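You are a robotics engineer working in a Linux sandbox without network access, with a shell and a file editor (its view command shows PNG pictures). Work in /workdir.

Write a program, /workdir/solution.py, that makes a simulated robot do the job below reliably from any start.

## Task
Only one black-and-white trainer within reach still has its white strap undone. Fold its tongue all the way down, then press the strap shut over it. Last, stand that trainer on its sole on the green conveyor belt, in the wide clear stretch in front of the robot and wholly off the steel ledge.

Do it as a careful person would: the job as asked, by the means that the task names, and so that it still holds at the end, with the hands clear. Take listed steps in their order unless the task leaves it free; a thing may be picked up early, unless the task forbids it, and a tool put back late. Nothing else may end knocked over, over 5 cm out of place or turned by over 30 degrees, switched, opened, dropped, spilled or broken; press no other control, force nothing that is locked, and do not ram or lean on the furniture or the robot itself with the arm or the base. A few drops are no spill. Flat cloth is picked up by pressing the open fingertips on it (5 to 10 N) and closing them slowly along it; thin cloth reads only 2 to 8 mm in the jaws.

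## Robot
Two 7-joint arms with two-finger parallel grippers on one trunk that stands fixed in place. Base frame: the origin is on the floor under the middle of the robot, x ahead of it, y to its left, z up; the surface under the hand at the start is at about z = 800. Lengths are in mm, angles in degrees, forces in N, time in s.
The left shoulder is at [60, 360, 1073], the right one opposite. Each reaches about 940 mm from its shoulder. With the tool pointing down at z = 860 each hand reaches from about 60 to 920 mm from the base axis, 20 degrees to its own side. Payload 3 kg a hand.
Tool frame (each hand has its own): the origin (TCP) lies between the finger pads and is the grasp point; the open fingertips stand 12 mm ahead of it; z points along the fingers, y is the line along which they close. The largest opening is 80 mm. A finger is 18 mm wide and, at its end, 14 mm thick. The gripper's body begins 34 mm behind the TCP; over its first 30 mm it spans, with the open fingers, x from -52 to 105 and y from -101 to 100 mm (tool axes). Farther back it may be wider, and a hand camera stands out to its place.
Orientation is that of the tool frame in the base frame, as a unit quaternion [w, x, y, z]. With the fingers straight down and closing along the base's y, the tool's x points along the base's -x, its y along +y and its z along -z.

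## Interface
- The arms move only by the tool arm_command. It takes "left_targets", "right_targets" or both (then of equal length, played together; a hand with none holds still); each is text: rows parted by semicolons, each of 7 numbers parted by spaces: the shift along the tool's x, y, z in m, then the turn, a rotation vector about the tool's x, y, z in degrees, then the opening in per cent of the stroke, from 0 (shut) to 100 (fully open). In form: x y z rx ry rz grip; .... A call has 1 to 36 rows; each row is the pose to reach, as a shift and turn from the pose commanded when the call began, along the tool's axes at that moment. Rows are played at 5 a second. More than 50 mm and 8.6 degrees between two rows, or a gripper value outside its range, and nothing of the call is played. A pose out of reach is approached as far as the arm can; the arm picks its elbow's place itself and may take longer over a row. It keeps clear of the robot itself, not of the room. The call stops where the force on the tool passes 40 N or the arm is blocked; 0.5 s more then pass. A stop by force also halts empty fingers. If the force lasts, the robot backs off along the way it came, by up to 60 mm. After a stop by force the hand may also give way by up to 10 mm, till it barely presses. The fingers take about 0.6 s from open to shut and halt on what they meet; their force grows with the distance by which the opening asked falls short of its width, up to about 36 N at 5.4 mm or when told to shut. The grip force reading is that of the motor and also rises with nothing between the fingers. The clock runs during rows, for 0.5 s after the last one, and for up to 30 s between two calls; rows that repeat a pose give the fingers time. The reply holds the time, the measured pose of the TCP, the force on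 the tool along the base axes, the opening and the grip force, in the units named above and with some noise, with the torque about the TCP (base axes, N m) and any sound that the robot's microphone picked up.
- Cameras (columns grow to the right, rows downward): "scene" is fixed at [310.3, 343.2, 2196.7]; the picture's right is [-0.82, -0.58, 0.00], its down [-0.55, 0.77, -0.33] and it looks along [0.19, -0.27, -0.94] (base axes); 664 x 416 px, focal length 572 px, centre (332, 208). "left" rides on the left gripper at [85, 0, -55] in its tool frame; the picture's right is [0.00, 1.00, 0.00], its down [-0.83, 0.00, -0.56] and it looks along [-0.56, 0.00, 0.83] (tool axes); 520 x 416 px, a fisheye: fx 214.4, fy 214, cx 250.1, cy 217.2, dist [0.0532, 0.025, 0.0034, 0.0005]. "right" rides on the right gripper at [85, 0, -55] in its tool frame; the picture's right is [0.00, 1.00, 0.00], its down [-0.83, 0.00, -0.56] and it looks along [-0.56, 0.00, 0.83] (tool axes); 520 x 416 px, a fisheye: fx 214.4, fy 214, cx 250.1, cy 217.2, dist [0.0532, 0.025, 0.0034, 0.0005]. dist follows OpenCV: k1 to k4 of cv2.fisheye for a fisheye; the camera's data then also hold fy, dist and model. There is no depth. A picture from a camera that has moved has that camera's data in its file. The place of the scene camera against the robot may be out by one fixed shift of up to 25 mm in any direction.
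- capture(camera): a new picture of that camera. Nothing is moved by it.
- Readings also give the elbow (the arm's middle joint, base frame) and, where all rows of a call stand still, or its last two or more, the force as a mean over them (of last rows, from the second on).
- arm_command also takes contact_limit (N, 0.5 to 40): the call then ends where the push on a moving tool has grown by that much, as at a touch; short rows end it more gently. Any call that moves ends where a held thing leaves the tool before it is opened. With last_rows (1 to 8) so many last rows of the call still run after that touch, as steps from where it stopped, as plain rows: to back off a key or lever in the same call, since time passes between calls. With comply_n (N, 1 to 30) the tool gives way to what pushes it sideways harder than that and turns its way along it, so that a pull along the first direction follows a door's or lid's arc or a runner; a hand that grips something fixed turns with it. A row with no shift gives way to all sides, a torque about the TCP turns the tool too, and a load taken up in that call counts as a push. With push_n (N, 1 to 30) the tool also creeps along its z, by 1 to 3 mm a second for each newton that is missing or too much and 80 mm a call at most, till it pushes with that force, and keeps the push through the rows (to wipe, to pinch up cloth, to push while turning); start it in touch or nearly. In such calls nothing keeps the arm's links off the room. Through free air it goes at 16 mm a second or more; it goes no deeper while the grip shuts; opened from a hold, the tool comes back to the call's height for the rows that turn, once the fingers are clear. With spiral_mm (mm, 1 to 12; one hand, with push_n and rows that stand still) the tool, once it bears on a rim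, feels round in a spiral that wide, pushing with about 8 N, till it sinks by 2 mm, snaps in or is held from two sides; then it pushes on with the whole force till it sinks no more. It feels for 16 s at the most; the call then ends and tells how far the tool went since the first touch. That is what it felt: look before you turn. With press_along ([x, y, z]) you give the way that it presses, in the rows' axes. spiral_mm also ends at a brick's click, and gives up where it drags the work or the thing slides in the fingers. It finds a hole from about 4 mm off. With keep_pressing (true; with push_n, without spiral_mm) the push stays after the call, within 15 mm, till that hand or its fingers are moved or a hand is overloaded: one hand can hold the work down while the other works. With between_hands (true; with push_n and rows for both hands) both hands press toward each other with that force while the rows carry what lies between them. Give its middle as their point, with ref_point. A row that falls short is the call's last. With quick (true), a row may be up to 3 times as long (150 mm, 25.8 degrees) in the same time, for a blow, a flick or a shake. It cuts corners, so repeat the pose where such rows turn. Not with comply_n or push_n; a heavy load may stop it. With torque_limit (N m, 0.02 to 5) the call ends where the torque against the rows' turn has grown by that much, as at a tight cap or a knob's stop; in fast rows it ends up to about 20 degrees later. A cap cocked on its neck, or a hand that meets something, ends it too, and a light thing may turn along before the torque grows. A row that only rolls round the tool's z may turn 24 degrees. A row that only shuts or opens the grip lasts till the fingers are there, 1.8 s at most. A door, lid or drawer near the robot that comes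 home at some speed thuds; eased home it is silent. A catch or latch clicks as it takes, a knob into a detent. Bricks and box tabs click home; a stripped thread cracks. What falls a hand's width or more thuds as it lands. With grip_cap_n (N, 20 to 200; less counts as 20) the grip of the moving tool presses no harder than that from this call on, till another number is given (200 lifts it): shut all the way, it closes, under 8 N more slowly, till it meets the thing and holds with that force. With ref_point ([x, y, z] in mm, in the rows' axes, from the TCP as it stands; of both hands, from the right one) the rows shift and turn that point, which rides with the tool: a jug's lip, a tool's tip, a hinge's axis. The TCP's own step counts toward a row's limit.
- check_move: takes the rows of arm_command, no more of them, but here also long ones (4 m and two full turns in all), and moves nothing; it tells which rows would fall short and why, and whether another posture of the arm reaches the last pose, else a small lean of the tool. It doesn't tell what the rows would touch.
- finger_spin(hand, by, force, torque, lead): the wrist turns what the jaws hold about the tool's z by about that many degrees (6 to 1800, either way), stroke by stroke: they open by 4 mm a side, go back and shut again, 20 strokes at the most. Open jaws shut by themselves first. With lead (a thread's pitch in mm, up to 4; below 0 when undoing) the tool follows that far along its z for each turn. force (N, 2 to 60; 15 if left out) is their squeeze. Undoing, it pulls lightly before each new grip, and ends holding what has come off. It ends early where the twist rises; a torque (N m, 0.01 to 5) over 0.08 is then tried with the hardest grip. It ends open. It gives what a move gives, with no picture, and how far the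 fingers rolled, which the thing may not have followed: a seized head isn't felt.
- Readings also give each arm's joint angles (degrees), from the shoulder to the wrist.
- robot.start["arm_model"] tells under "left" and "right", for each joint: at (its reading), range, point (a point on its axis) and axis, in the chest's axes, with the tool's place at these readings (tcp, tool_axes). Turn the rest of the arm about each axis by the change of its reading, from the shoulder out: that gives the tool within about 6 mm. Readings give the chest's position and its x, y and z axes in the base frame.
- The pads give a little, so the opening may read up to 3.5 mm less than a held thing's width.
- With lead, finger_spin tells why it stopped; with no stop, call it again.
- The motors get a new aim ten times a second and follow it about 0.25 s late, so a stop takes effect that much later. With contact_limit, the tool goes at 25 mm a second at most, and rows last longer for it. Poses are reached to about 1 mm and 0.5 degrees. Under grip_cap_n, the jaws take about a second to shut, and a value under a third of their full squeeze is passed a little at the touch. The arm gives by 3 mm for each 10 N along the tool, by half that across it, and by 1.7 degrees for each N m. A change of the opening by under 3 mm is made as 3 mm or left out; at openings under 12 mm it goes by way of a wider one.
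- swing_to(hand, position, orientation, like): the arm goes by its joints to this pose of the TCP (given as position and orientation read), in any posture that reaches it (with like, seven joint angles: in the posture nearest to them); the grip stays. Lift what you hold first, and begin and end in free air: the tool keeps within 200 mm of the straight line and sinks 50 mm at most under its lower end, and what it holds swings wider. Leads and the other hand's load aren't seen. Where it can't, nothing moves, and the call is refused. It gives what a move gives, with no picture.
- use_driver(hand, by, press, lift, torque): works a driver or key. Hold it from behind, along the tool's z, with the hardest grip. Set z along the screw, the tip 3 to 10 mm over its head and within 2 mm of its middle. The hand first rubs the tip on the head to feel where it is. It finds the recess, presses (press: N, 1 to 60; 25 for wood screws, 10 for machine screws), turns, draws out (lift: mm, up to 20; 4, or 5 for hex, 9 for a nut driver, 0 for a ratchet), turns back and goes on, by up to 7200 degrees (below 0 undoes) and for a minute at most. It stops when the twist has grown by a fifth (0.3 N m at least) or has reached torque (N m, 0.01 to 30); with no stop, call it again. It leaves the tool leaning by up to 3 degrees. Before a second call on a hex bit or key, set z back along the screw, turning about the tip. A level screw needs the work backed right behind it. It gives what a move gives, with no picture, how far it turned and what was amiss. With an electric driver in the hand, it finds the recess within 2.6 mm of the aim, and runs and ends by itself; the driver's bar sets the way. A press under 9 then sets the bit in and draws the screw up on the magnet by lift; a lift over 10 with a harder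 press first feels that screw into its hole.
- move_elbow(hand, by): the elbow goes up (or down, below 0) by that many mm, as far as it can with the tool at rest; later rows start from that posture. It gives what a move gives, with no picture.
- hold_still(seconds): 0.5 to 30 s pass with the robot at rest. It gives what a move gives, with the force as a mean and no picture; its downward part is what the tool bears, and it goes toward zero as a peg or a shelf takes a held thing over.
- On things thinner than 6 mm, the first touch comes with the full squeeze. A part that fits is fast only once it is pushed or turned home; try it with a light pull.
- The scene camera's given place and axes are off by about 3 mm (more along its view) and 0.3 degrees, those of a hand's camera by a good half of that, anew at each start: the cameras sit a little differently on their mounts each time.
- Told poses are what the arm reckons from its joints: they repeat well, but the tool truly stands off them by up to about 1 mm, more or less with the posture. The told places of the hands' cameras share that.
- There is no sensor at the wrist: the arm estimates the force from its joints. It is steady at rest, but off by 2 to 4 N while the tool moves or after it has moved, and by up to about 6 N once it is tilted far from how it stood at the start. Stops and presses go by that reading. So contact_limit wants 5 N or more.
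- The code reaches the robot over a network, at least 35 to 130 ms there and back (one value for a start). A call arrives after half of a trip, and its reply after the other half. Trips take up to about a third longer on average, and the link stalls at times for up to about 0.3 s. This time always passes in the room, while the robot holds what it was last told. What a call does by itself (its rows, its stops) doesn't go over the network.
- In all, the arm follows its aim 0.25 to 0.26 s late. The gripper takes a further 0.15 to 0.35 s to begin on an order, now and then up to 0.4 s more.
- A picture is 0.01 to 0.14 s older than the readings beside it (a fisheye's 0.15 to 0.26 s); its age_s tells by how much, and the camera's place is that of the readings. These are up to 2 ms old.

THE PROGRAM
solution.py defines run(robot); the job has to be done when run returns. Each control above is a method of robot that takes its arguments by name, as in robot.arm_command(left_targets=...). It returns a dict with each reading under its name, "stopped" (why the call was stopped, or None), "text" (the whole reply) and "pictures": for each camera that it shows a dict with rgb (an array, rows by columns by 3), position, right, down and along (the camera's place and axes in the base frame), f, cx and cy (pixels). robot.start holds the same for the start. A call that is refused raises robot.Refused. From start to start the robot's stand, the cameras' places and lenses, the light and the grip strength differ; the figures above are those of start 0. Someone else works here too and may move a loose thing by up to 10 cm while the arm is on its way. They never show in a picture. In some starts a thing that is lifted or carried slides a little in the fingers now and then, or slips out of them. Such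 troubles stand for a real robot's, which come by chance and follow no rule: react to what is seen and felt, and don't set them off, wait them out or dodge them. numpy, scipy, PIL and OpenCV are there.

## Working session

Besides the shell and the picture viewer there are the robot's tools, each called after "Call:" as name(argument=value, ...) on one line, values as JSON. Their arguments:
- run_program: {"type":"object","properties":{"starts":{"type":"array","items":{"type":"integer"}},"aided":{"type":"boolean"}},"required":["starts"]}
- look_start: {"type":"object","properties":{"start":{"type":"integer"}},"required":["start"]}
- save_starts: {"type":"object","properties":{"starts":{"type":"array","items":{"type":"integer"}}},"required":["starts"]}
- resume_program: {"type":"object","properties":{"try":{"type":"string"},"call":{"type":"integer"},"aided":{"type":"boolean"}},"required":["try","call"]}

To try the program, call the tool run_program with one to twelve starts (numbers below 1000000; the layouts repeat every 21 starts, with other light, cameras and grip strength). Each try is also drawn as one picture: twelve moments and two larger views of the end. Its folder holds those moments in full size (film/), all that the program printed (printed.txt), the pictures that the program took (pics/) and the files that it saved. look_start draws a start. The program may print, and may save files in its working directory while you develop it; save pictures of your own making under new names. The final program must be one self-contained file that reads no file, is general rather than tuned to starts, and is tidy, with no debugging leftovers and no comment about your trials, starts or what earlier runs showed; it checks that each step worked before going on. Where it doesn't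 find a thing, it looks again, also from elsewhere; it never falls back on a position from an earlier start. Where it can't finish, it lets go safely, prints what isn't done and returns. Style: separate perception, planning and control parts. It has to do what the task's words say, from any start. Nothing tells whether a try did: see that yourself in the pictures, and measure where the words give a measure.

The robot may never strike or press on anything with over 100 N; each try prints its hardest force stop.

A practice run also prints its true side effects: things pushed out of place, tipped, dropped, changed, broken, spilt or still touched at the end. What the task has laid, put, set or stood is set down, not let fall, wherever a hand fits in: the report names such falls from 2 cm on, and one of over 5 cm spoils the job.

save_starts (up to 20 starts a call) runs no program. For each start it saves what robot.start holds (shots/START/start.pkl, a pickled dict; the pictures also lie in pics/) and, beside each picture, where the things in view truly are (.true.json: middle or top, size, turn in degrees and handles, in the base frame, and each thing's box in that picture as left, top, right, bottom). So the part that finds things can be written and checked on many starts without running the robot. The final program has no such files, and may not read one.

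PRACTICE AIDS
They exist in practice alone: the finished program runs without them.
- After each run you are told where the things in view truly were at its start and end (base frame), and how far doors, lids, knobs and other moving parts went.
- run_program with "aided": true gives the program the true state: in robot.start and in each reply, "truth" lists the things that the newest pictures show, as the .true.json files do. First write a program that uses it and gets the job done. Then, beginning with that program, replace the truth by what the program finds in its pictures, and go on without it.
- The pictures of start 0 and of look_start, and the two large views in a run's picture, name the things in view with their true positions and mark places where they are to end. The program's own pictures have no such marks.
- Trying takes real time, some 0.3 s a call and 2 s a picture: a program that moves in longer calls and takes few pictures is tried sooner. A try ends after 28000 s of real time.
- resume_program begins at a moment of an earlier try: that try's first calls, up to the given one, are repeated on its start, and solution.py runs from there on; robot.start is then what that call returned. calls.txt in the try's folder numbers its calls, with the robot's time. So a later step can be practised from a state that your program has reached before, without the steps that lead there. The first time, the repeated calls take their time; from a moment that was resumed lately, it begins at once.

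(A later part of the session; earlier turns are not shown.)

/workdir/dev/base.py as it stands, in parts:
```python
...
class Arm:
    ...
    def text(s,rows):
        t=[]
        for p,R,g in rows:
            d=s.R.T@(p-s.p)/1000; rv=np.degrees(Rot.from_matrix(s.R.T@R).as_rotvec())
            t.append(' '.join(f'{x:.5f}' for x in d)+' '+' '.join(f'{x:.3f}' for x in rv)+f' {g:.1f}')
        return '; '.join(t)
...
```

Call:
run_program(starts=[780,4443,15000,33334,86420,123456,246813,505050,700002,888888])

```text
start 780: the program ran to its end; ended at 99 s after 48 calls; force stops 0; side effects: none; picture: runs/037_start780/film.png
truly, at the start (base frame, mm): shoe tongue middle [510.0, 39.0, 898.0], turned to 35.0 degrees (shut 0.0, open 75.0); hook-and-loop strap middle [484.0, -2.0, 891.0], turned to 60.0 degrees (shut 0.0, open 88.0); medium black-and-white left trainer middle [502.0, 42.0, 853.0], turned -115.0 degrees; conveyor belt top [850.0, 80.0, 800.0], turned -90.0 degrees; medium shoe form middle [478.0, 260.0, 855.0], turned -67.0 degrees; medium shoe form middle [478.0, 260.0, 848.0], turned -67.0 degrees; medium shoe form middle [478.0, 260.0, 841.0], turned -67.0 degrees; large shoe form middle [457.0, 408.0, 883.0], turned -86.0 degrees; medium shoe form middle [478.0, 260.0, 834.0], turned -67.0 degrees; strap end middle [492.0, 15.0, 946.0], turned to 48.0 degrees (shut 0.0, open 70.0); small shoe form middle [459.0, 325.0, 838.0], turned -84.0 degrees; large shoe form middle [457.0, 408.0, 875.0], turned -86.0 degrees; medium shoe form middle [478.0, 260.0, 827.0], turned -67.0 degrees; small shoe form middle [459.0, 325.0, 831.0], turned -84.0 degrees; large shoe form middle [457.0, 408.0, 867.0], turned -86.0 degrees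; medium shoe form middle [478.0, 260.0, 820.0], turned -67.0 degrees
truly, at the end (base frame, mm): shoe tongue middle [807.0, 128.0, 880.0], turned to -0.0 degrees (shut 0.0, open 75.0); hook-and-loop strap middle [814.0, 110.0, 885.0], turned to -0.0 degrees (shut 0.0, open 88.0); medium black-and-white left trainer middle [811.0, 127.0, 853.0], turned -89.0 degrees; conveyor belt top [850.0, 80.0, 800.0], turned -90.0 degrees; large shoe form middle [481.0, -397.0, 883.0], turned -94.0 degrees; large shoe form middle [481.0, -397.0, 875.0], turned -94.0 degrees; large shoe form middle [481.0, -397.0, 867.0], turned -94.0 degrees; large shoe form middle [457.0, 408.0, 852.0], turned -86.0 degrees; large shoe form middle [481.0, -397.0, 860.0], turned -94.0 degrees; large shoe form middle [457.0, 408.0, 844.0], turned -86.0 degrees; large shoe form middle [481.0, -397.0, 852.0], turned -94.0 degrees; large shoe form middle [457.0, 408.0, 837.0], turned -86.0 degrees; large shoe form middle [481.0, -397.0, 844.0], turned -94.0 degrees; large shoe form middle [481.0, -397.0, 837.0], turned -94.0 degrees; large shoe form middle [481.0, -397.0, 829.0], turned -94.0 degrees; large shoe form middle [481.0, -397.0, 821.0], turned -94.0 degrees
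truly, parts that move: shoe tongue turns from 0 (shut) to 75 (open) degrees: 35 at the start, -0 to 35 on the way, -0 at the end; hook-and-loop strap turns from 0 (shut) to 88 (open) degrees: 60 at the start, -0 to 60 on the way, -0 at the end; strap end turns from 0 (shut) to 70 (open) degrees: 48 at the start, -0 to 48 on the way, -0 at the end; inner side of the collar turns from 0 (shut) to 28 (open) degrees: -0 at the start, -0 to -0 on the way, -0 at the end; outer side of the collar turns from 0 (shut) to 28 (open) degrees: -0 at the start, -0 to -0 on the way, -0 at the end; inner side of the collar turns from 0 (shut) to 28 (open) degrees: -0 at the start, -0 to -0 on the way, -0 at the end; inner side of the collar turns from 0 (shut) to 28 (open) degrees: -0 at the start, -0 to -0 on the way, -0 at the end; outer side of the collar turns from 0 (shut) to 28 (open) degrees: -0 at the start, -0 to -0 on the way, -0 at the end
Done: the trainer stands fastened on the belt.

start 4443: the program ran to its end; ended at 108 s after 51 calls; force stops 0; side effects: none; picture: runs/037_start4443/film.png
truly, at the start (base frame, mm): shoe tongue middle [510.0, -11.0, 898.0], turned to 35.0 degrees (shut 0.0, open 75.0); hook-and-loop strap middle [484.0, -52.0, 891.0], turned to 60.0 degrees (shut 0.0, open 88.0); medium black-and-white left trainer middle [502.0, -8.0, 853.0], turned -115.0 degrees; conveyor belt top [850.0, 30.0, 800.0], turned -90.0 degrees; large shoe form middle [457.0, 358.0, 883.0], turned -86.0 degrees; medium shoe form middle [478.0, 210.0, 855.0], turned -67.0 degrees; large shoe form middle [457.0, 358.0, 875.0], turned -86.0 degrees; medium shoe form middle [478.0, 210.0, 848.0], turned -67.0 degrees; large shoe form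 middle [457.0, 358.0, 867.0], turned -86.0 degrees; medium shoe form middle [478.0, 210.0, 841.0], turned -67.0 degrees; strap end middle [492.0, -35.0, 946.0], turned to 48.0 degrees (shut 0.0, open 70.0); large shoe form middle [457.0, 358.0, 860.0], turned -86.0 degrees; small shoe form middle [459.0, 275.0, 838.0], turned -84.0 degrees; medium shoe form middle [478.0, 210.0, 834.0], turned -67.0 degrees; small shoe form middle [459.0, 275.0, 831.0], turned -84.0 degrees; large shoe form middle [457.0, 358.0, 852.0], turned -86.0 degrees
truly, at the end (base frame, mm): shoe tongue middle [797.0, 96.0, 880.0], turned to -0.0 degrees (shut 0.0, open 75.0); hook-and-loop strap middle [804.0, 78.0, 885.0], turned to -0.0 degrees (shut 0.0, open 88.0); medium black-and-white left trainer middle [801.0, 95.0, 853.0], turned -90.0 degrees; conveyor belt top [850.0, 30.0, 800.0], turned -90.0 degrees; large shoe form middle [450.0, 535.0, 898.0], turned -74.0 degrees; large shoe form middle [450.0, 535.0, 890.0], turned -74.0 degrees; medium shoe form middle [461.0, 425.0, 891.0], turned -89.0 degrees; large shoe form middle [450.0, 535.0, 883.0], turned -74.0 degrees; medium shoe form middle [461.0, 425.0, 884.0], turned -89.0 degrees; large shoe form middle [481.0, -447.0, 883.0], turned -94.0 degrees; large shoe form middle [450.0, 535.0, 875.0], turned -74.0 degrees; medium shoe form middle [461.0, 425.0, 876.0], turned -89.0 degrees; large shoe form middle [481.0, -447.0, 875.0], turned -94.0 degrees; large shoe form middle [450.0, 535.0, 867.0], turned -74.0 degrees; medium shoe form middle [461.0, 425.0, 869.0], turned -89.0 degrees; large shoe form middle [481.0, -447.0, 867.0], turned -94.0 degrees
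truly, parts that move: shoe tongue turns from 0 (shut) to 75 (open) degrees: 35 at the start, -0 to 35 on the way, -0 at the end; hook-and-loop strap turns from 0 (shut) to 88 (open) degrees: 60 at the start, -0 to 60 on the way, -0 at the end; strap end turns from 0 (shut) to 70 (open) degrees: 48 at the start, -0 to 48 on the way, -0 at the end; inner side of the collar turns from 0 (shut) to 28 (open) degrees: -0 at the start, -0 to -0 on the way, -0 at the end; outer side of the collar turns from 0 (shut) to 28 (open) degrees: -0 at the start, -0 to -0 on the way, -0 at the end; inner side of the collar turns from 0 (shut) to 28 (open) degrees: -0 at the start, -0 to -0 on the way, -0 at the end; inner side of the collar turns from 0 (shut) to 28 (open) degrees: -0 at the start, -0 to -0 on the way, -0 at the end; inner side of the collar turns from 0 (shut) to 28 (open) degrees: -0 at the start, -0 to -0 on the way, -0 at the end
Done: the trainer stands fastened on the belt.

start 15000: the program ran to its end; ended at 98 s after 48 calls; force stops 0; side effects: none; picture: runs/037_start15000/film.png
truly, at the start (base frame, mm): shoe tongue middle [510.0, 89.0, 898.0], turned to 35.0 degrees (shut 0.0, open 75.0); hook-and-loop strap middle [484.0, 48.0, 891.0], turned to 60.0 degrees (shut 0.0, open 88.0); medium black-and-white left trainer middle [502.0, 92.0, 853.0], turned -115.0 degrees; conveyor belt top [850.0, 130.0, 800.0], turned -90.0 degrees; outer side of the collar middle [662.0, 376.0, 874.0], turned to -0.0 degrees (shut 0.0, open 28.0); shoe tongue middle [691.0, 407.0, 882.0], turned to -0.0 degrees (shut 0.0, open 75.0); strap end middle [701.0, 376.0, 873.0], turned to -0.0 degrees (shut 0.0, open 70.0); hook-and-loop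 strap middle [698.0, 426.0, 887.0], turned to -0.0 degrees (shut 0.0, open 88.0); inner side of the collar middle [657.0, 434.0, 874.0], turned to -0.0 degrees (shut 0.0, open 28.0); inner side of the collar middle [649.0, 464.0, 874.0], turned to -0.0 degrees (shut 0.0, open 28.0); medium shoe form middle [478.0, 310.0, 855.0], turned -67.0 degrees; hook-and-loop strap middle [687.0, 480.0, 887.0], turned to -0.0 degrees (shut 0.0, open 88.0); medium shoe form middle [478.0, 310.0, 848.0], turned -67.0 degrees; outer side of the collar middle [692.0, -185.0, 872.0], turned to -0.0 degrees (shut 0.0, open 28.0); inner side of the collar middle [691.0, -128.0, 872.0], turned to -0.0 degrees (shut 0.0, open 28.0); shoe tongue middle [721.0, -156.0, 880.0], turned to -0.0 degrees (shut 0.0, open 75.0)
truly, at the end (base frame, mm): shoe tongue middle [800.0, 124.0, 880.0], turned to -0.0 degrees (shut 0.0, open 75.0); hook-and-loop strap middle [808.0, 106.0, 885.0], turned to -0.0 degrees (shut 0.0, open 88.0); medium black-and-white left trainer middle [805.0, 123.0, 853.0], turned -89.0 degrees; conveyor belt top [850.0, 130.0, 800.0], turned -90.0 degrees; medium shoe form middle [461.0, 525.0, 891.0], turned -89.0 degrees; large shoe form middle [457.0, 458.0, 883.0], turned -86.0 degrees; medium shoe form middle [461.0, 525.0, 884.0], turned -89.0 degrees; large shoe form middle [457.0, 458.0, 875.0], turned -86.0 degrees; medium shoe form middle [461.0, 525.0, 876.0], turned -89.0 degrees; large shoe form middle [457.0, 458.0, 867.0], turned -86.0 degrees; medium shoe form middle [461.0, 525.0, 869.0], turned -89.0 degrees; large shoe form middle [457.0, 458.0, 860.0], turned -86.0 degrees; medium shoe form middle [461.0, 525.0, 862.0], turned -89.0 degrees; large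 shoe form middle [450.0, 635.0, 898.0], turned -74.0 degrees; large shoe form middle [457.0, 458.0, 852.0], turned -86.0 degrees; large shoe form middle [481.0, -347.0, 883.0], turned -94.0 degrees
truly, parts that move: shoe tongue turns from 0 (shut) to 75 (open) degrees: 35 at the start, 35 to 35 on the way, 35 at the end; hook-and-loop strap turns from 0 (shut) to 88 (open) degrees: 60 at the start, 60 to 60 on the way, 60 at the end; outer side of the collar turns from 0 (shut) to 28 (open) degrees: -0 at the start, -0 to -0 on the way, -0 at the end; shoe tongue turns from 0 (shut) to 75 (open) degrees: -0 at the start, -0 to -0 on the way, -0 at the end; strap end turns from 0 (shut) to 70 (open) degrees: -0 at the start, -0 to 48 on the way, -0 at the end; hook-and-loop strap turns from 0 (shut) to 88 (open) degrees: -0 at the start, -0 to -0 on the way, -0 at the end; inner side of the collar turns from 0 (shut) to 28 (open) degrees: -0 at the start, -0 to -0 on the way, -0 at the end; inner side of the collar turns from 0 (shut) to 28 (open) degrees: -0 at the start, -0 to -0 on the way, -0 at the end
Done: the trainer stands fastened on the belt.

start 33334: the program ran to its end; ended at 107 s after 51 calls; force stops 0; side effects: none; picture: runs/037_start33334/film.png
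truly, at the start (base frame, mm): shoe tongue middle [510.0, -11.0, 898.0], turned to 35.0 degrees (shut 0.0, open 75.0); hook-and-loop strap middle [484.0, -52.0, 891.0], turned to 60.0 degrees (shut 0.0, open 88.0); medium black-and-white left trainer middle [502.0, -8.0, 853.0], turned -115.0 degrees; conveyor belt top [850.0, 30.0, 800.0], turned -90.0 degrees; outer side of the collar middle [662.0, 276.0, 874.0], turned to -0.0 degrees (shut 0.0, open 28.0); strap end middle [701.0, 276.0, 873.0], turned to -0.0 degrees (shut 0.0, open 70.0); shoe tongue middle [691.0, 307.0, 882.0], turned to -0.0 degrees (shut 0.0, open 75.0); hook-and-loop strap middle [697.0, 326.0, 887.0], turned to -0.0 degrees (shut 0.0, open 88.0); inner side of the collar middle [657.0, 334.0, 874.0], turned to -0.0 degrees (shut 0.0, open 28.0); inner side of the collar middle [649.0, 364.0, 874.0], turned to -0.0 degrees (shut 0.0, open 28.0); hook-and-loop strap middle [687.0, 380.0, 887.0], turned to -0.0 degrees (shut 0.0, open 88.0); shoe tongue middle [677.0, 397.0, 882.0], turned to -0.0 degrees (shut 0.0, open 75.0); large black-and-white right trainer middle [696.0, 308.0, 855.0], turned -86.0 degrees; medium shoe form middle [478.0, 210.0, 855.0], turned -67.0 degrees; medium shoe form middle [478.0, 210.0, 848.0], turned -67.0 degrees; medium shoe form middle [478.0, 210.0, 841.0], turned -67.0 degrees
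truly, at the end (base frame, mm): shoe tongue middle [803.0, 96.0, 880.0], turned to -0.0 degrees (shut 0.0, open 75.0); hook-and-loop strap middle [810.0, 78.0, 885.0], turned to -0.0 degrees (shut 0.0, open 88.0); medium black-and-white left trainer middle [807.0, 95.0, 853.0], turned -90.0 degrees; conveyor belt top [850.0, 30.0, 800.0], turned -90.0 degrees; large shoe form middle [450.0, 535.0, 898.0], turned -74.0 degrees; large shoe form middle [450.0, 535.0, 890.0], turned -74.0 degrees; medium shoe form middle [460.0, 425.0, 891.0], turned -89.0 degrees; large shoe form middle [450.0, 535.0, 883.0], turned -74.0 degrees; medium shoe form middle [461.0, 425.0, 884.0], turned -89.0 degrees; large shoe form middle [481.0, -447.0, 883.0], turned -94.0 degrees; large shoe form middle [450.0, 535.0, 875.0], turned -74.0 degrees; medium shoe form middle [461.0, 425.0, 876.0], turned -89.0 degrees; large shoe form middle [481.0, -447.0, 875.0], turned -94.0 degrees; large shoe form middle [450.0, 535.0, 867.0], turned -74.0 degrees; medium shoe form middle [461.0, 425.0, 869.0], turned -89.0 degrees; large shoe form middle [481.0, -447.0, 867.0], turned -94.0 degrees
truly, parts that move: shoe tongue turns from 0 (shut) to 75 (open) degrees: 35 at the start, 35 to 35 on the way, 35 at the end; hook-and-loop strap turns from 0 (shut) to 88 (open) degrees: 60 at the start, 60 to 60 on the way, 60 at the end; outer side of the collar turns from 0 (shut) to 28 (open) degrees: -0 at the start, -0 to -0 on the way, -0 at the end; strap end turns from 0 (shut) to 70 (open) degrees: -0 at the start, -0 to 48 on the way, -0 at the end; shoe tongue turns from 0 (shut) to 75 (open) degrees: -0 at the start, -0 to -0 on the way, -0 at the end; hook-and-loop strap turns from 0 (shut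) to 88 (open) degrees: -0 at the start, -0 to -0 on the way, -0 at the end; inner side of the collar turns from 0 (shut) to 28 (open) degrees: -0 at the start, -0 to -0 on the way, -0 at the end; inner side of the collar turns from 0 (shut) to 28 (open) degrees: -0 at the start, -0 to -0 on the way, -0 at the end
Done: the trainer stands fastened on the belt.

start 86420: the program ran to its end; ended at 107 s after 51 calls; force stops 0; side effects: none; picture: runs/037_start86420/film.png
truly, at the start (base frame, mm): shoe tongue middle [510.0, -11.0, 898.0], turned to 35.0 degrees (shut 0.0, open 75.0); hook-and-loop strap middle [484.0, -52.0, 891.0], turned to 60.0 degrees (shut 0.0, open 88.0); medium black-and-white left trainer middle [502.0, -8.0, 853.0], turned -115.0 degrees; conveyor belt top [850.0, 30.0, 800.0], turned -90.0 degrees; outer side of the collar middle [662.0, 276.0, 874.0], turned to -0.0 degrees (shut 0.0, open 28.0); strap end middle [701.0, 276.0, 873.0], turned to -0.0 degrees (shut 0.0, open 70.0); shoe tongue middle [691.0, 307.0, 882.0], turned to -0.0 degrees (shut 0.0, open 75.0); hook-and-loop strap middle [698.0, 326.0, 887.0], turned to -0.0 degrees (shut 0.0, open 88.0); inner side of the collar middle [657.0, 334.0, 874.0], turned to -0.0 degrees (shut 0.0, open 28.0); inner side of the collar middle [649.0, 364.0, 874.0], turned to -0.0 degrees (shut 0.0, open 28.0); strap end middle [492.0, -35.0, 946.0], turned to 48.0 degrees (shut 0.0, open 70.0); hook-and-loop strap middle [687.0, 380.0, 887.0], turned to -0.0 degrees (shut 0.0, open 88.0); shoe tongue middle [677.0, 397.0, 882.0], turned to -0.0 degrees (shut 0.0, open 75.0); large black-and-white right trainer middle [696.0, 308.0, 855.0], turned -86.0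 degrees; medium shoe form middle [478.0, 210.0, 855.0], turned -67.0 degrees; medium shoe form middle [478.0, 210.0, 848.0], turned -67.0 degrees
truly, at the end (base frame, mm): shoe tongue middle [797.0, 92.0, 880.0], turned to -0.0 degrees (shut 0.0, open 75.0); hook-and-loop strap middle [804.0, 74.0, 885.0], turned to -0.0 degrees (shut 0.0, open 88.0); medium black-and-white left trainer middle [801.0, 91.0, 853.0], turned -89.0 degrees; conveyor belt top [850.0, 30.0, 800.0], turned -90.0 degrees; large shoe form middle [450.0, 535.0, 898.0], turned -74.0 degrees; large shoe form middle [450.0, 535.0, 890.0], turned -74.0 degrees; medium shoe form middle [461.0, 425.0, 891.0], turned -89.0 degrees; large shoe form middle [450.0, 535.0, 883.0], turned -74.0 degrees; medium shoe form middle [461.0, 425.0, 884.0], turned -89.0 degrees; large shoe form middle [481.0, -447.0, 883.0], turned -94.0 degrees; large shoe form middle [450.0, 535.0, 875.0], turned -74.0 degrees; medium shoe form middle [461.0, 425.0, 876.0], turned -89.0 degrees; large shoe form middle [481.0, -447.0, 875.0], turned -94.0 degrees; large shoe form middle [450.0, 535.0, 867.0], turned -74.0 degrees; medium shoe form middle [461.0, 425.0, 869.0], turned -89.0 degrees; large shoe form middle [481.0, -447.0, 867.0], turned -94.0 degrees
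truly, parts that move: shoe tongue turns from 0 (shut) to 75 (open) degrees: 35 at the start, 35 to 35 on the way, 35 at the end; hook-and-loop strap turns from 0 (shut) to 88 (open) degrees: 60 at the start, 60 to 60 on the way, 60 at the end; outer side of the collar turns from 0 (shut) to 28 (open) degrees: -0 at the start, -0 to -0 on the way, -0 at the end; strap end turns from 0 (shut) to 70 (open) degrees: -0 at the start, -0 to -0 on the way, -0 at the end; shoe tongue turns from 0 (shut) to 75 (open) degrees: -0 at the start, -0 to -0 on the way, -0 at the end; hook-and-loop strap turns from 0 (shut) to 88 (open) degrees: -0 at the start, -0 to -0 on the way, -0 at the end; inner side of the collar turns from 0 (shut) to 28 (open) degrees: -0 at the start, -0 to -0 on the way, -0 at the end; inner side of the collar turns from 0 (shut) to 28 (open) degrees: -0 at the start, -0 to -0 on the way, -0 at the end
Done: the trainer stands fastened on the belt.

start 123456: the program ran to its end; ended at 110 s after 51 calls; force stops 0; side effects: none; picture: runs/037_start123456/film.png
truly, at the start (base frame, mm): shoe tongue middle [510.0, -11.0, 898.0], turned to 35.0 degrees (shut 0.0, open 75.0); hook-and-loop strap middle [484.0, -52.0, 891.0], turned to 60.0 degrees (shut 0.0, open 88.0); medium black-and-white left trainer middle [502.0, -8.0, 853.0], turned -115.0 degrees; conveyor belt top [850.0, 30.0, 800.0], turned -90.0 degrees; outer side of the collar middle [662.0, 276.0, 874.0], turned to -0.0 degrees (shut 0.0, open 28.0); shoe tongue middle [691.0, 307.0, 882.0], turned to -0.0 degrees (shut 0.0, open 75.0); inner side of the collar middle [657.0, 334.0, 874.0], turned to -0.0 degrees (shut 0.0, open 28.0); hook-and-loop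 strap middle [698.0, 326.0, 887.0], turned to -0.0 degrees (shut 0.0, open 88.0); inner side of the collar middle [649.0, 364.0, 874.0], turned to -0.0 degrees (shut 0.0, open 28.0); strap end middle [701.0, 276.0, 873.0], turned to -0.0 degrees (shut 0.0, open 70.0); hook-and-loop strap middle [687.0, 380.0, 887.0], turned to -0.0 degrees (shut 0.0, open 88.0); shoe tongue middle [677.0, 397.0, 882.0], turned to -0.0 degrees (shut 0.0, open 75.0); outer side of the collar middle [642.0, 422.0, 874.0], turned to -0.0 degrees (shut 0.0, open 28.0); large shoe form middle [457.0, 358.0, 883.0], turned -86.0 degrees; strap end middle [681.0, 429.0, 873.0], turned to -0.0 degrees (shut 0.0, open 70.0); large shoe form middle [457.0, 358.0, 875.0], turned -86.0 degrees
truly, at the end (base frame, mm): shoe tongue middle [803.0, 98.0, 880.0], turned to -0.0 degrees (shut 0.0, open 75.0); hook-and-loop strap middle [810.0, 80.0, 885.0], turned to -0.0 degrees (shut 0.0, open 88.0); medium black-and-white left trainer middle [807.0, 97.0, 853.0], turned -89.0 degrees; conveyor belt top [850.0, 30.0, 800.0], turned -90.0 degrees; large shoe form middle [450.0, 535.0, 898.0], turned -74.0 degrees; large shoe form middle [450.0, 535.0, 890.0], turned -74.0 degrees; medium shoe form middle [461.0, 425.0, 891.0], turned -89.0 degrees; large shoe form middle [450.0, 535.0, 883.0], turned -74.0 degrees; medium shoe form middle [461.0, 425.0, 884.0], turned -89.0 degrees; large shoe form middle [481.0, -447.0, 883.0], turned -94.0 degrees; large shoe form middle [450.0, 535.0, 875.0], turned -74.0 degrees; medium shoe form middle [461.0, 425.0, 876.0], turned -89.0 degrees; large shoe form middle [481.0, -447.0, 875.0], turned -94.0 degrees; large shoe form middle [450.0, 535.0, 867.0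], turned -74.0 degrees; medium shoe form middle [461.0, 425.0, 869.0], turned -89.0 degrees; large shoe form middle [481.0, -447.0, 867.0], turned -94.0 degrees
truly, parts that move: shoe tongue turns from 0 (shut) to 75 (open) degrees: 35 at the start, 35 to 35 on the way, 35 at the end; hook-and-loop strap turns from 0 (shut) to 88 (open) degrees: 60 at the start, 60 to 60 on the way, 60 at the end; outer side of the collar turns from 0 (shut) to 28 (open) degrees: -0 at the start, -0 to -0 on the way, -0 at the end; shoe tongue turns from 0 (shut) to 75 (open) degrees: -0 at the start, -0 to -0 on the way, -0 at the end; inner side of the collar turns from 0 (shut) to 28 (open) degrees: -0 at the start, -0 to -0 on the way, -0 at the end; hook-and-loop strap turns from 0 (shut) to 88 (open) degrees: -0 at the start, -0 to -0 on the way, -0 at the end; inner side of the collar turns from 0 (shut) to 28 (open) degrees: -0 at the start, -0 to -0 on the way, -0 at the end; strap end turns from 0 (shut) to 70 (open) degrees: -0 at the start, -0 to -0 on the way, -0 at the end
Done: the trainer stands fastened on the belt.

start 246813: the program ran to its end; ended at 99 s after 48 calls; force stops 0; side effects: none; picture: runs/037_start246813/film.png
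truly, at the start (base frame, mm): shoe tongue middle [510.0, 39.0, 898.0], turned to 35.0 degrees (shut 0.0, open 75.0); hook-and-loop strap middle [484.0, -2.0, 891.0], turned to 60.0 degrees (shut 0.0, open 88.0); medium black-and-white left trainer middle [502.0, 42.0, 853.0], turned -115.0 degrees; conveyor belt top [850.0, 80.0, 800.0], turned -90.0 degrees; outer side of the collar middle [662.0, 326.0, 874.0], turned to -0.0 degrees (shut 0.0, open 28.0); shoe tongue middle [691.0, 357.0, 882.0], turned to -0.0 degrees (shut 0.0, open 75.0); hook-and-loop strap middle [698.0, 376.0, 887.0], turned to -0.0 degrees (shut 0.0, open 88.0); strap end middle [701.0, 326.0, 873.0], turned to -0.0 degrees (shut 0.0, open 70.0); inner side of the collar middle [657.0, 384.0, 874.0], turned to -0.0 degrees (shut 0.0, open 28.0); inner side of the collar middle [649.0, 414.0, 874.0], turned to -0.0 degrees (shut 0.0, open 28.0); hook-and-loop strap middle [687.0, 430.0, 887.0], turned to -0.0 degrees (shut 0.0, open 88.0); shoe tongue middle [677.0, 447.0, 882.0], turned to -0.0 degrees (shut 0.0, open 75.0); outer side of the collar middle [642.0, 472.0, 874.0], turned to -0.0 degrees (shut 0.0, open 28.0); medium shoe form middle [478.0, 260.0, 855.0], turned -67.0 degrees; large black-and-white right trainer middle [696.0, 358.0, 855.0], turned -86.0 degrees; strap end middle [681.0, 479.0, 873.0], turned to -0.0 degrees (shut 0.0, open 70.0)
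truly, at the end (base frame, mm): shoe tongue middle [807.0, 143.0, 880.0], turned to -0.0 degrees (shut 0.0, open 75.0); hook-and-loop strap middle [814.0, 126.0, 885.0], turned to -0.0 degrees (shut 0.0, open 88.0); medium black-and-white left trainer middle [811.0, 143.0, 853.0], turned -89.0 degrees; conveyor belt top [850.0, 80.0, 800.0], turned -90.0 degrees; medium shoe form middle [461.0, 475.0, 891.0], turned -89.0 degrees; medium shoe form middle [461.0, 475.0, 884.0], turned -89.0 degrees; large shoe form middle [450.0, 585.0, 898.0], turned -74.0 degrees; medium shoe form middle [461.0, 475.0, 876.0], turned -89.0 degrees; large shoe form middle [457.0, 408.0, 883.0], turned -86.0 degrees; large shoe form middle [450.0, 585.0, 890.0], turned -74.0 degrees; medium shoe form middle [461.0, 475.0, 869.0], turned -89.0 degrees; large shoe form middle [457.0, 408.0, 875.0], turned -86.0 degrees; large shoe form middle [481.0, -397.0, 883.0], turned -94.0 degrees; large shoe form middle [450.0, 585.0, 883.0], turned -74.0 degrees; large shoe form middle [481.0, -397.0, 875.0], turned -94.0 degrees; large shoe form middle [457.0, 408.0, 867.0], turned -86.0 degrees
truly, parts that move: shoe tongue turns from 0 (shut) to 75 (open) degrees: 35 at the start, 35 to 35 on the way, 35 at the end; hook-and-loop strap turns from 0 (shut) to 88 (open) degrees: 60 at the start, 60 to 60 on the way, 60 at the end; outer side of the collar turns from 0 (shut) to 28 (open) degrees: -0 at the start, -0 to -0 on the way, -0 at the end; shoe tongue turns from 0 (shut) to 75 (open) degrees: -0 at the start, -0 to -0 on the way, -0 at the end; hook-and-loop strap turns from 0 (shut) to 88 (open) degrees: -0 at the start, -0 to -0 on the way, -0 at the end; strap end turns from 0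 (shut) to 70 (open) degrees: -0 at the start, -0 to -0 on the way, -0 at the end; inner side of the collar turns from 0 (shut) to 28 (open) degrees: -0 at the start, -0 to -0 on the way, -0 at the end; inner side of the collar turns from 0 (shut) to 28 (open) degrees: -0 at the start, -0 to -0 on the way, -0 at the end
Done: the trainer stands fastened on the belt.

start 505050: the program ran to its end; ended at 115 s after 58 calls; force stops 0; side effects: none; picture: runs/037_start505050/film.png
truly, at the start (base frame, mm): shoe tongue middle [510.0, 39.0, 898.0], turned to 35.0 degrees (shut 0.0, open 75.0); hook-and-loop strap middle [484.0, -2.0, 891.0], turned to 60.0 degrees (shut 0.0, open 88.0); medium black-and-white left trainer middle [502.0, 42.0, 853.0], turned -115.0 degrees; conveyor belt top [850.0, 80.0, 800.0], turned -90.0 degrees; inner side of the collar middle [691.0, -178.0, 872.0], turned to -0.0 degrees (shut 0.0, open 28.0); hook-and-loop strap middle [729.0, -188.0, 885.0], turned to -0.0 degrees (shut 0.0, open 88.0); shoe tongue middle [721.0, -206.0, 880.0], turned to -0.0 degrees (shut 0.0, open 75.0); outer side of the collar middle [692.0, -234.0, 872.0], turned to -0.0 degrees (shut 0.0, open 28.0); strap end middle [729.0, -237.0, 871.0], turned to -0.0 degrees (shut 0.0, open 70.0); strap end middle [492.0, 15.0, 946.0], turned to 48.0 degrees (shut 0.0, open 70.0); medium shoe form middle [478.0, 260.0, 855.0], turned -67.0 degrees; hook-and-loop strap middle [713.0, -320.0, 887.0], turned to -0.0 degrees (shut 0.0, open 88.0); medium shoe form middle [478.0, 260.0, 848.0], turned -67.0 degrees; inner side of the collar middle [672.0, -325.0, 874.0], turned to -0.0 degrees (shut 0.0, open 28.0); medium shoe form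 middle [478.0, 260.0, 841.0], turned -67.0 degrees; shoe tongue middle [712.0, -340.0, 882.0], turned to -0.0 degrees (shut 0.0, open 75.0)
truly, at the end (base frame, mm): shoe tongue middle [804.0, 130.0, 880.0], turned to -0.0 degrees (shut 0.0, open 75.0); hook-and-loop strap middle [811.0, 112.0, 885.0], turned to -0.0 degrees (shut 0.0, open 88.0); medium black-and-white left trainer middle [809.0, 129.0, 853.0], turned -89.0 degrees; conveyor belt top [850.0, 80.0, 800.0], turned -90.0 degrees; medium shoe form middle [460.0, 475.0, 891.0], turned -89.0 degrees; medium shoe form middle [461.0, 475.0, 884.0], turned -89.0 degrees; large shoe form middle [450.0, 585.0, 898.0], turned -74.0 degrees; medium shoe form middle [461.0, 475.0, 876.0], turned -89.0 degrees; large shoe form middle [457.0, 409.0, 883.0], turned -86.0 degrees; large shoe form middle [450.0, 585.0, 890.0], turned -74.0 degrees; medium shoe form middle [461.0, 475.0, 869.0], turned -89.0 degrees; large shoe form middle [457.0, 409.0, 875.0], turned -86.0 degrees; large shoe form middle [481.0, -397.0, 883.0], turned -94.0 degrees; large shoe form middle [450.0, 585.0, 883.0], turned -74.0 degrees; medium shoe form middle [461.0, 475.0, 862.0], turned -89.0 degrees; large shoe form middle [457.0, 409.0, 867.0], turned -86.0 degrees
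truly, parts that move: shoe tongue turns from 0 (shut) to 75 (open) degrees: 35 at the start, 35 to 35 on the way, 35 at the end; hook-and-loop strap turns from 0 (shut) to 88 (open) degrees: 60 at the start, 60 to 60 on the way, 60 at the end; inner side of the collar turns from 0 (shut) to 28 (open) degrees: -0 at the start, -0 to -0 on the way, -0 at the end; hook-and-loop strap turns from 0 (shut) to 88 (open) degrees: -0 at the start, -0 to -0 on the way, -0 at the end; shoe tongue turns from 0 (shut) to 75 (open) degrees: -0 at the start, -0 to -0 on the way, -0 at the end; outer side of the collar turns from 0 (shut) to 28 (open) degrees: -0 at the start, -0 to -0 on the way, -0 at the end; strap end turns from 0 (shut) to 70 (open) degrees: -0 at the start, -0 to -0 on the way, -0 at the end; strap end turns from 0 (shut) to 70 (open) degrees: 48 at the start, 48 to 48 on the way, 48 at the end
Done: the trainer stands fastened on the belt.

start 700002: the program ran to its end; ended at 98 s after 48 calls; force stops 0; side effects: none; picture: runs/037_start700002/film.png
truly, at the start (base frame, mm): shoe tongue middle [510.0, -11.0, 898.0], turned to 35.0 degrees (shut 0.0, open 75.0); hook-and-loop strap middle [484.0, -52.0, 891.0], turned to 60.0 degrees (shut 0.0, open 88.0); medium black-and-white left trainer middle [502.0, -8.0, 853.0], turned -115.0 degrees; conveyor belt top [850.0, 30.0, 800.0], turned -90.0 degrees; outer side of the collar middle [692.0, -285.0, 872.0], turned to -0.0 degrees (shut 0.0, open 28.0); inner side of the collar middle [691.0, -228.0, 872.0], turned to -0.0 degrees (shut 0.0, open 28.0); shoe tongue middle [721.0, -256.0, 880.0], turned to -0.0 degrees (shut 0.0, open 75.0); hook-and-loop strap middle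 [729.0, -238.0, 885.0], turned to -0.0 degrees (shut 0.0, open 88.0); inner side of the collar middle [672.0, -375.0, 874.0], turned to -0.0 degrees (shut 0.0, open 28.0); hook-and-loop strap middle [712.0, -371.0, 887.0], turned to -0.0 degrees (shut 0.0, open 88.0); strap end middle [729.0, -288.0, 871.0], turned to -0.0 degrees (shut 0.0, open 70.0); shoe tongue middle [712.0, -390.0, 882.0], turned to -0.0 degrees (shut 0.0, open 75.0); medium shoe form middle [472.0, -353.0, 849.0], turned -89.0 degrees; small shoe form middle [446.0, -276.0, 845.0], turned -84.0 degrees; medium shoe form middle [472.0, -353.0, 841.0], turned -89.0 degrees; outer side of the collar middle [693.0, -429.0, 874.0], turned to -0.0 degrees (shut 0.0, open 28.0)
truly, at the end (base frame, mm): shoe tongue middle [798.0, 96.0, 880.0], turned to -0.0 degrees (shut 0.0, open 75.0); hook-and-loop strap middle [806.0, 78.0, 885.0], turned to -0.0 degrees (shut 0.0, open 88.0); medium black-and-white left trainer middle [803.0, 96.0, 853.0], turned -90.0 degrees; conveyor belt top [850.0, 30.0, 800.0], turned -90.0 degrees; large shoe form middle [450.0, 535.0, 898.0], turned -74.0 degrees; large shoe form middle [450.0, 535.0, 890.0], turned -74.0 degrees; medium shoe form middle [461.0, 425.0, 891.0], turned -89.0 degrees; large shoe form middle [450.0, 535.0, 883.0], turned -74.0 degrees; medium shoe form middle [461.0, 425.0, 884.0], turned -89.0 degrees; large shoe form middle [481.0, -447.0, 883.0], turned -94.0 degrees; large shoe form middle [450.0, 535.0, 875.0], turned -74.0 degrees; medium shoe form middle [461.0, 425.0, 876.0], turned -89.0 degrees; large shoe form middle [481.0, -447.0, 875.0], turned -94.0 degrees; medium shoe form middle [461.0, 425.0, 869.0], turned -89.0 degrees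; large shoe form middle [450.0, 535.0, 867.0], turned -74.0 degrees; large shoe form middle [481.0, -447.0, 867.0], turned -94.0 degrees
truly, parts that move: shoe tongue turns from 0 (shut) to 75 (open) degrees: 35 at the start, 35 to 35 on the way, 35 at the end; hook-and-loop strap turns from 0 (shut) to 88 (open) degrees: 60 at the start, 60 to 60 on the way, 60 at the end; outer side of the collar turns from 0 (shut) to 28 (open) degrees: -0 at the start, -0 to -0 on the way, -0 at the end; inner side of the collar turns from 0 (shut) to 28 (open) degrees: -0 at the start, -0 to -0 on the way, -0 at the end; shoe tongue turns from 0 (shut) to 75 (open) degrees: -0 at the start, -0 to -0 on the way, -0 at the end; hook-and-loop strap turns from 0 (shut) to 88 (open) degrees: -0 at the start, -0 to -0 on the way, -0 at the end; inner side of the collar turns from 0 (shut) to 28 (open) degrees: -0 at the start, -0 to -0 on the way, -0 at the end; hook-and-loop strap turns from 0 (shut) to 88 (open) degrees: -0 at the start, -0 to -0 on the way, -0 at the end
Done: the trainer stands fastened on the belt.

start 888888: the program ran to its end; ended at 99 s after 48 calls; force stops 0; side effects: none; picture: runs/037_start888888/film.png
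truly, at the start (base frame, mm): shoe tongue middle [510.0, 39.0, 898.0], turned to 35.0 degrees (shut 0.0, open 75.0); hook-and-loop strap middle [484.0, -2.0, 891.0], turned to 60.0 degrees (shut 0.0, open 88.0); medium black-and-white left trainer middle [502.0, 42.0, 853.0], turned -115.0 degrees; conveyor belt top [850.0, 80.0, 800.0], turned -90.0 degrees; outer side of the collar middle [662.0, 326.0, 874.0], turned to -0.0 degrees (shut 0.0, open 28.0); shoe tongue middle [691.0, 357.0, 882.0], turned to -0.0 degrees (shut 0.0, open 75.0); hook-and-loop strap middle [698.0, 376.0, 887.0], turned to -0.0 degrees (shut 0.0, open 88.0); inner side of the collar middle [657.0, 384.0, 874.0], turned to -0.0 degrees (shut 0.0, open 28.0); inner side of the collar middle [649.0, 414.0, 874.0], turned to -0.0 degrees (shut 0.0, open 28.0); strap end middle [701.0, 326.0, 873.0], turned to -0.0 degrees (shut 0.0, open 70.0); hook-and-loop strap middle [687.0, 430.0, 887.0], turned to -0.0 degrees (shut 0.0, open 88.0); shoe tongue middle [677.0, 447.0, 882.0], turned to -0.0 degrees (shut 0.0, open 75.0); outer side of the collar middle [642.0, 472.0, 874.0], turned to -0.0 degrees (shut 0.0, open 28.0); large shoe form middle [457.0, 408.0, 883.0], turned -86.0 degrees; large shoe form middle [457.0, 408.0, 875.0], turned -86.0 degrees; medium shoe form middle [478.0, 260.0, 855.0], turned -67.0 degrees
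truly, at the end (base frame, mm): shoe tongue middle [808.0, 139.0, 880.0], turned to -0.0 degrees (shut 0.0, open 75.0); hook-and-loop strap middle [815.0, 122.0, 885.0], turned to -0.0 degrees (shut 0.0, open 88.0); medium black-and-white left trainer middle [812.0, 139.0, 853.0], turned -89.0 degrees; conveyor belt top [850.0, 80.0, 800.0], turned -90.0 degrees; medium shoe form middle [461.0, 475.0, 891.0], turned -89.0 degrees; medium shoe form middle [461.0, 475.0, 884.0], turned -89.0 degrees; large shoe form middle [450.0, 585.0, 898.0], turned -74.0 degrees; medium shoe form middle [461.0, 475.0, 876.0], turned -89.0 degrees; large shoe form middle [457.0, 408.0, 883.0], turned -86.0 degrees; large shoe form middle [450.0, 585.0, 890.0], turned -74.0 degrees; medium shoe form middle [461.0, 475.0, 869.0], turned -89.0 degrees; large shoe form middle [481.0, -397.0, 883.0], turned -94.0 degrees; large shoe form middle [457.0, 408.0, 875.0], turned -86.0 degrees; large shoe form middle [450.0, 585.0, 883.0], turned -74.0 degrees; medium shoe form middle [461.0, 475.0, 862.0], turned -89.0 degrees; large shoe form middle [481.0, -397.0, 875.0], turned -94.0 degrees
truly, parts that move: shoe tongue turns from 0 (shut) to 75 (open) degrees: 35 at the start, 35 to 35 on the way, 35 at the end; hook-and-loop strap turns from 0 (shut) to 88 (open) degrees: 60 at the start, 60 to 60 on the way, 60 at the end; outer side of the collar turns from 0 (shut) to 28 (open) degrees: -0 at the start, -0 to -0 on the way, -0 at the end; shoe tongue turns from 0 (shut) to 75 (open) degrees: -0 at the start, -0 to -0 on the way, -0 at the end; hook-and-loop strap turns from 0 (shut) to 88 (open) degrees: -0 at the start, -0 to -0 on the way, -0 at the end; inner side of the collar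 turns from 0 (shut) to 28 (open) degrees: -0 at the start, -0 to -0 on the way, -0 at the end; inner side of the collar turns from 0 (shut) to 28 (open) degrees: -0 at the start, -0 to -0 on the way, -0 at the end; strap end turns from 0 (shut) to 70 (open) degrees: -0 at the start, -0 to 48 on the way, -0 at the end
Done: the trainer stands fastened on the belt.
```

```bash
cd /workdir; python3 - <<'EOF'
from PIL import Image, ImageDraw
import glob, os
for s in (780,505050):
    L=[l.split() for l in open(f'runs/037_start{s}/calls.txt')]
    t=0; out=[]
    for n,tt,_,k in L:
        out.append(f"{n}:{'C' if k=='capture' else format(float(tt)-t,'.1f')}"); t=float(tt)
    print(s,' '.join(out[30:]))
ds=sorted(glob.glob('runs/036_*'))+sorted(glob.glob('runs/037_*'))
W=Image.new('RGB',(1600,800))
for i,d in enumerate(ds):
    im=Image.open(sorted(glob.glob(d+'/pics/*.png'))[-1]).convert('RGB').crop((180,10,320,360)).resize((160,400),Image.LANCZOS)
    ImageDraw.Draw(im).text((4,4),os.path.basename(d),fill=(255,255,0)); W.paste(im,((i%10)*160,(i//10)*400))
W.save('dev/last20_end.png')
EOF
cmp solution.py dev/final_v2.py && cat > solution.py <<'EOF'
def run(robot):
    s = robot.start
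    print({k: s[k] for k in ("clock", "stopped", "left_position", "left_opening") if k in s})
EOF
```

```text
780 31:3.6 32:3.3 33:C 34:2.3 35:1.4 36:C 37:3.6 38:2.0 39:1.2 40:2.6 41:2.5 42:2.6 43:2.2 44:1.9 45:2.2 46:1.0 47:C 48:3.7
505050 31:3.8 32:3.3 33:C 34:2.5 35:1.3 36:C 37:3.6 38:2.0 39:1.2 40:2.6 41:1.8 42:2.0 43:2.2 44:1.0 45:C 46:1.6 47:C 48:3.7 49:2.0 50:1.1 51:2.6 52:2.6 53:2.0 54:1.7 55:2.2 56:1.0 57:C 58:3.8
```

View /workdir/dev/last20_end.png

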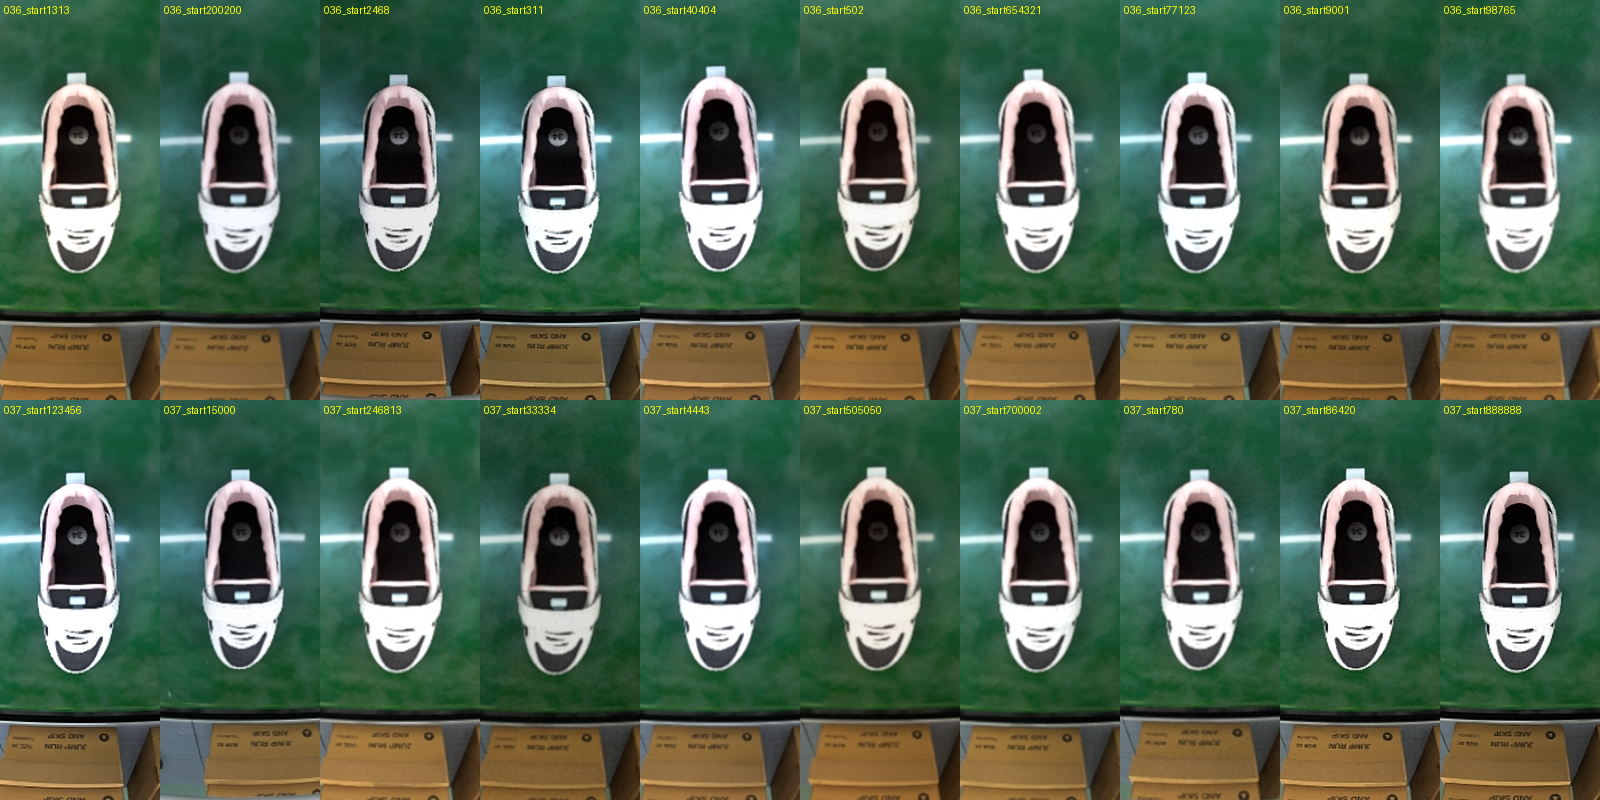

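Call:
resume_program(try="037_start505050", call=40)

```text
start 505050: the program ran to its end; ended at 84 s after 0 calls; force stops 0; side effects: shoe a outer is still touched; shoe a inner is still touched; picture: runs/038_start505050/film.png
truly, at the start (base frame, mm): shoe tongue middle [510.0, 39.0, 898.0], turned to 35.0 degrees (shut 0.0, open 75.0); hook-and-loop strap middle [484.0, -2.0, 891.0], turned to 60.0 degrees (shut 0.0, open 88.0); medium black-and-white left trainer middle [502.0, 42.0, 853.0], turned -115.0 degrees; conveyor belt top [850.0, 80.0, 800.0], turned -90.0 degrees; inner side of the collar middle [691.0, -178.0, 872.0], turned to -0.0 degrees (shut 0.0, open 28.0); hook-and-loop strap middle [729.0, -188.0, 885.0], turned to -0.0 degrees (shut 0.0, open 88.0); shoe tongue middle [721.0, -206.0, 880.0], turned to -0.0 degrees (shut 0.0, open 75.0); outer side of the collar middle [692.0, -234.0, 872.0], turned to -0.0 degrees (shut 0.0, open 28.0); strap end middle [729.0, -237.0, 871.0], turned to -0.0 degrees (shut 0.0, open 70.0); strap end middle [492.0, 15.0, 946.0], turned to 48.0 degrees (shut 0.0, open 70.0); medium shoe form middle [478.0, 260.0, 855.0], turned -67.0 degrees; hook-and-loop strap middle [713.0, -320.0, 887.0], turned to -0.0 degrees (shut 0.0, open 88.0); medium shoe form middle [478.0, 260.0, 848.0], turned -67.0 degrees; inner side of the collar middle [672.0, -325.0, 874.0], turned to -0.0 degrees (shut 0.0, open 28.0); medium shoe form middle [478.0, 260.0, 841.0], turned -67.0 degrees; shoe tongue middle [712.0, -340.0, 882.0], turned to -0.0 degrees (shut 0.0, open 75.0)
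truly, at the end (base frame, mm): shoe tongue middle [601.0, 72.0, 891.0], turned to -0.0 degrees (shut 0.0, open 75.0); hook-and-loop strap middle [603.0, 52.0, 895.0], turned to -0.0 degrees (shut 0.0, open 88.0); medium black-and-white left trainer middle [605.0, 70.0, 863.0], turned -106.0 degrees; conveyor belt top [850.0, 80.0, 800.0], turned -90.0 degrees; outer side of the collar middle [580.0, 107.0, 884.0], turned to -0.0 degrees (shut 0.0, open 28.0); inner side of the collar middle [564.0, 53.0, 884.0], turned to -0.0 degrees (shut 0.0, open 28.0); strap end middle [617.0, 100.0, 881.0], turned to -0.0 degrees (shut 0.0, open 70.0); medium shoe form middle [478.0, 260.0, 855.0], turned -67.0 degrees; medium shoe form middle [478.0, 260.0, 848.0], turned -67.0 degrees; medium shoe form middle [478.0, 260.0, 841.0], turned -67.0 degrees; medium shoe form middle [478.0, 260.0, 834.0], turned -67.0 degrees; medium shoe form middle [478.0, 260.0, 827.0], turned -67.0 degrees; medium shoe form middle [478.0, 260.0, 820.0], turned -67.0 degrees; outer side of the collar middle [662.0, 326.0, 874.0], turned to -0.0 degrees (shut 0.0, open 28.0); strap end middle [701.0, 326.0, 873.0], turned to -0.0 degrees (shut 0.0, open 70.0); inner side of the collar middle [691.0, -178.0, 872.0], turned to -0.0 degrees (shut 0.0, open 28.0)
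truly, parts that move: shoe tongue turns from 0 (shut) to 75 (open) degrees: 35 at the start, 35 to 35 on the way, 35 at the end; hook-and-loop strap turns from 0 (shut) to 88 (open) degrees: 60 at the start, 60 to 60 on the way, 60 at the end; inner side of the collar turns from 0 (shut) to 28 (open) degrees: -0 at the start, -0 to -0 on the way, -0 at the end; hook-and-loop strap turns from 0 (shut) to 88 (open) degrees: -0 at the start, -0 to -0 on the way, -0 at the end; shoe tongue turns from 0 (shut) to 75 (open) degrees: -0 at the start, -0 to -0 on the way, -0 at the end; outer side of the collar turns from 0 (shut) to 28 (open) degrees: -0 at the start, -0 to -0 on the way, -0 at the end; strap end turns from 0 (shut) to 70 (open) degrees: -0 at the start, -0 to -0 on the way, -0 at the end; strap end turns from 0 (shut) to 70 (open) degrees: 48 at the start, 48 to 48 on the way, 48 at the end
{'clock': 83.5, 'stopped': None, 'left_position': [580.8, 78.8, 887.3], 'left_opening': 70.8}
```

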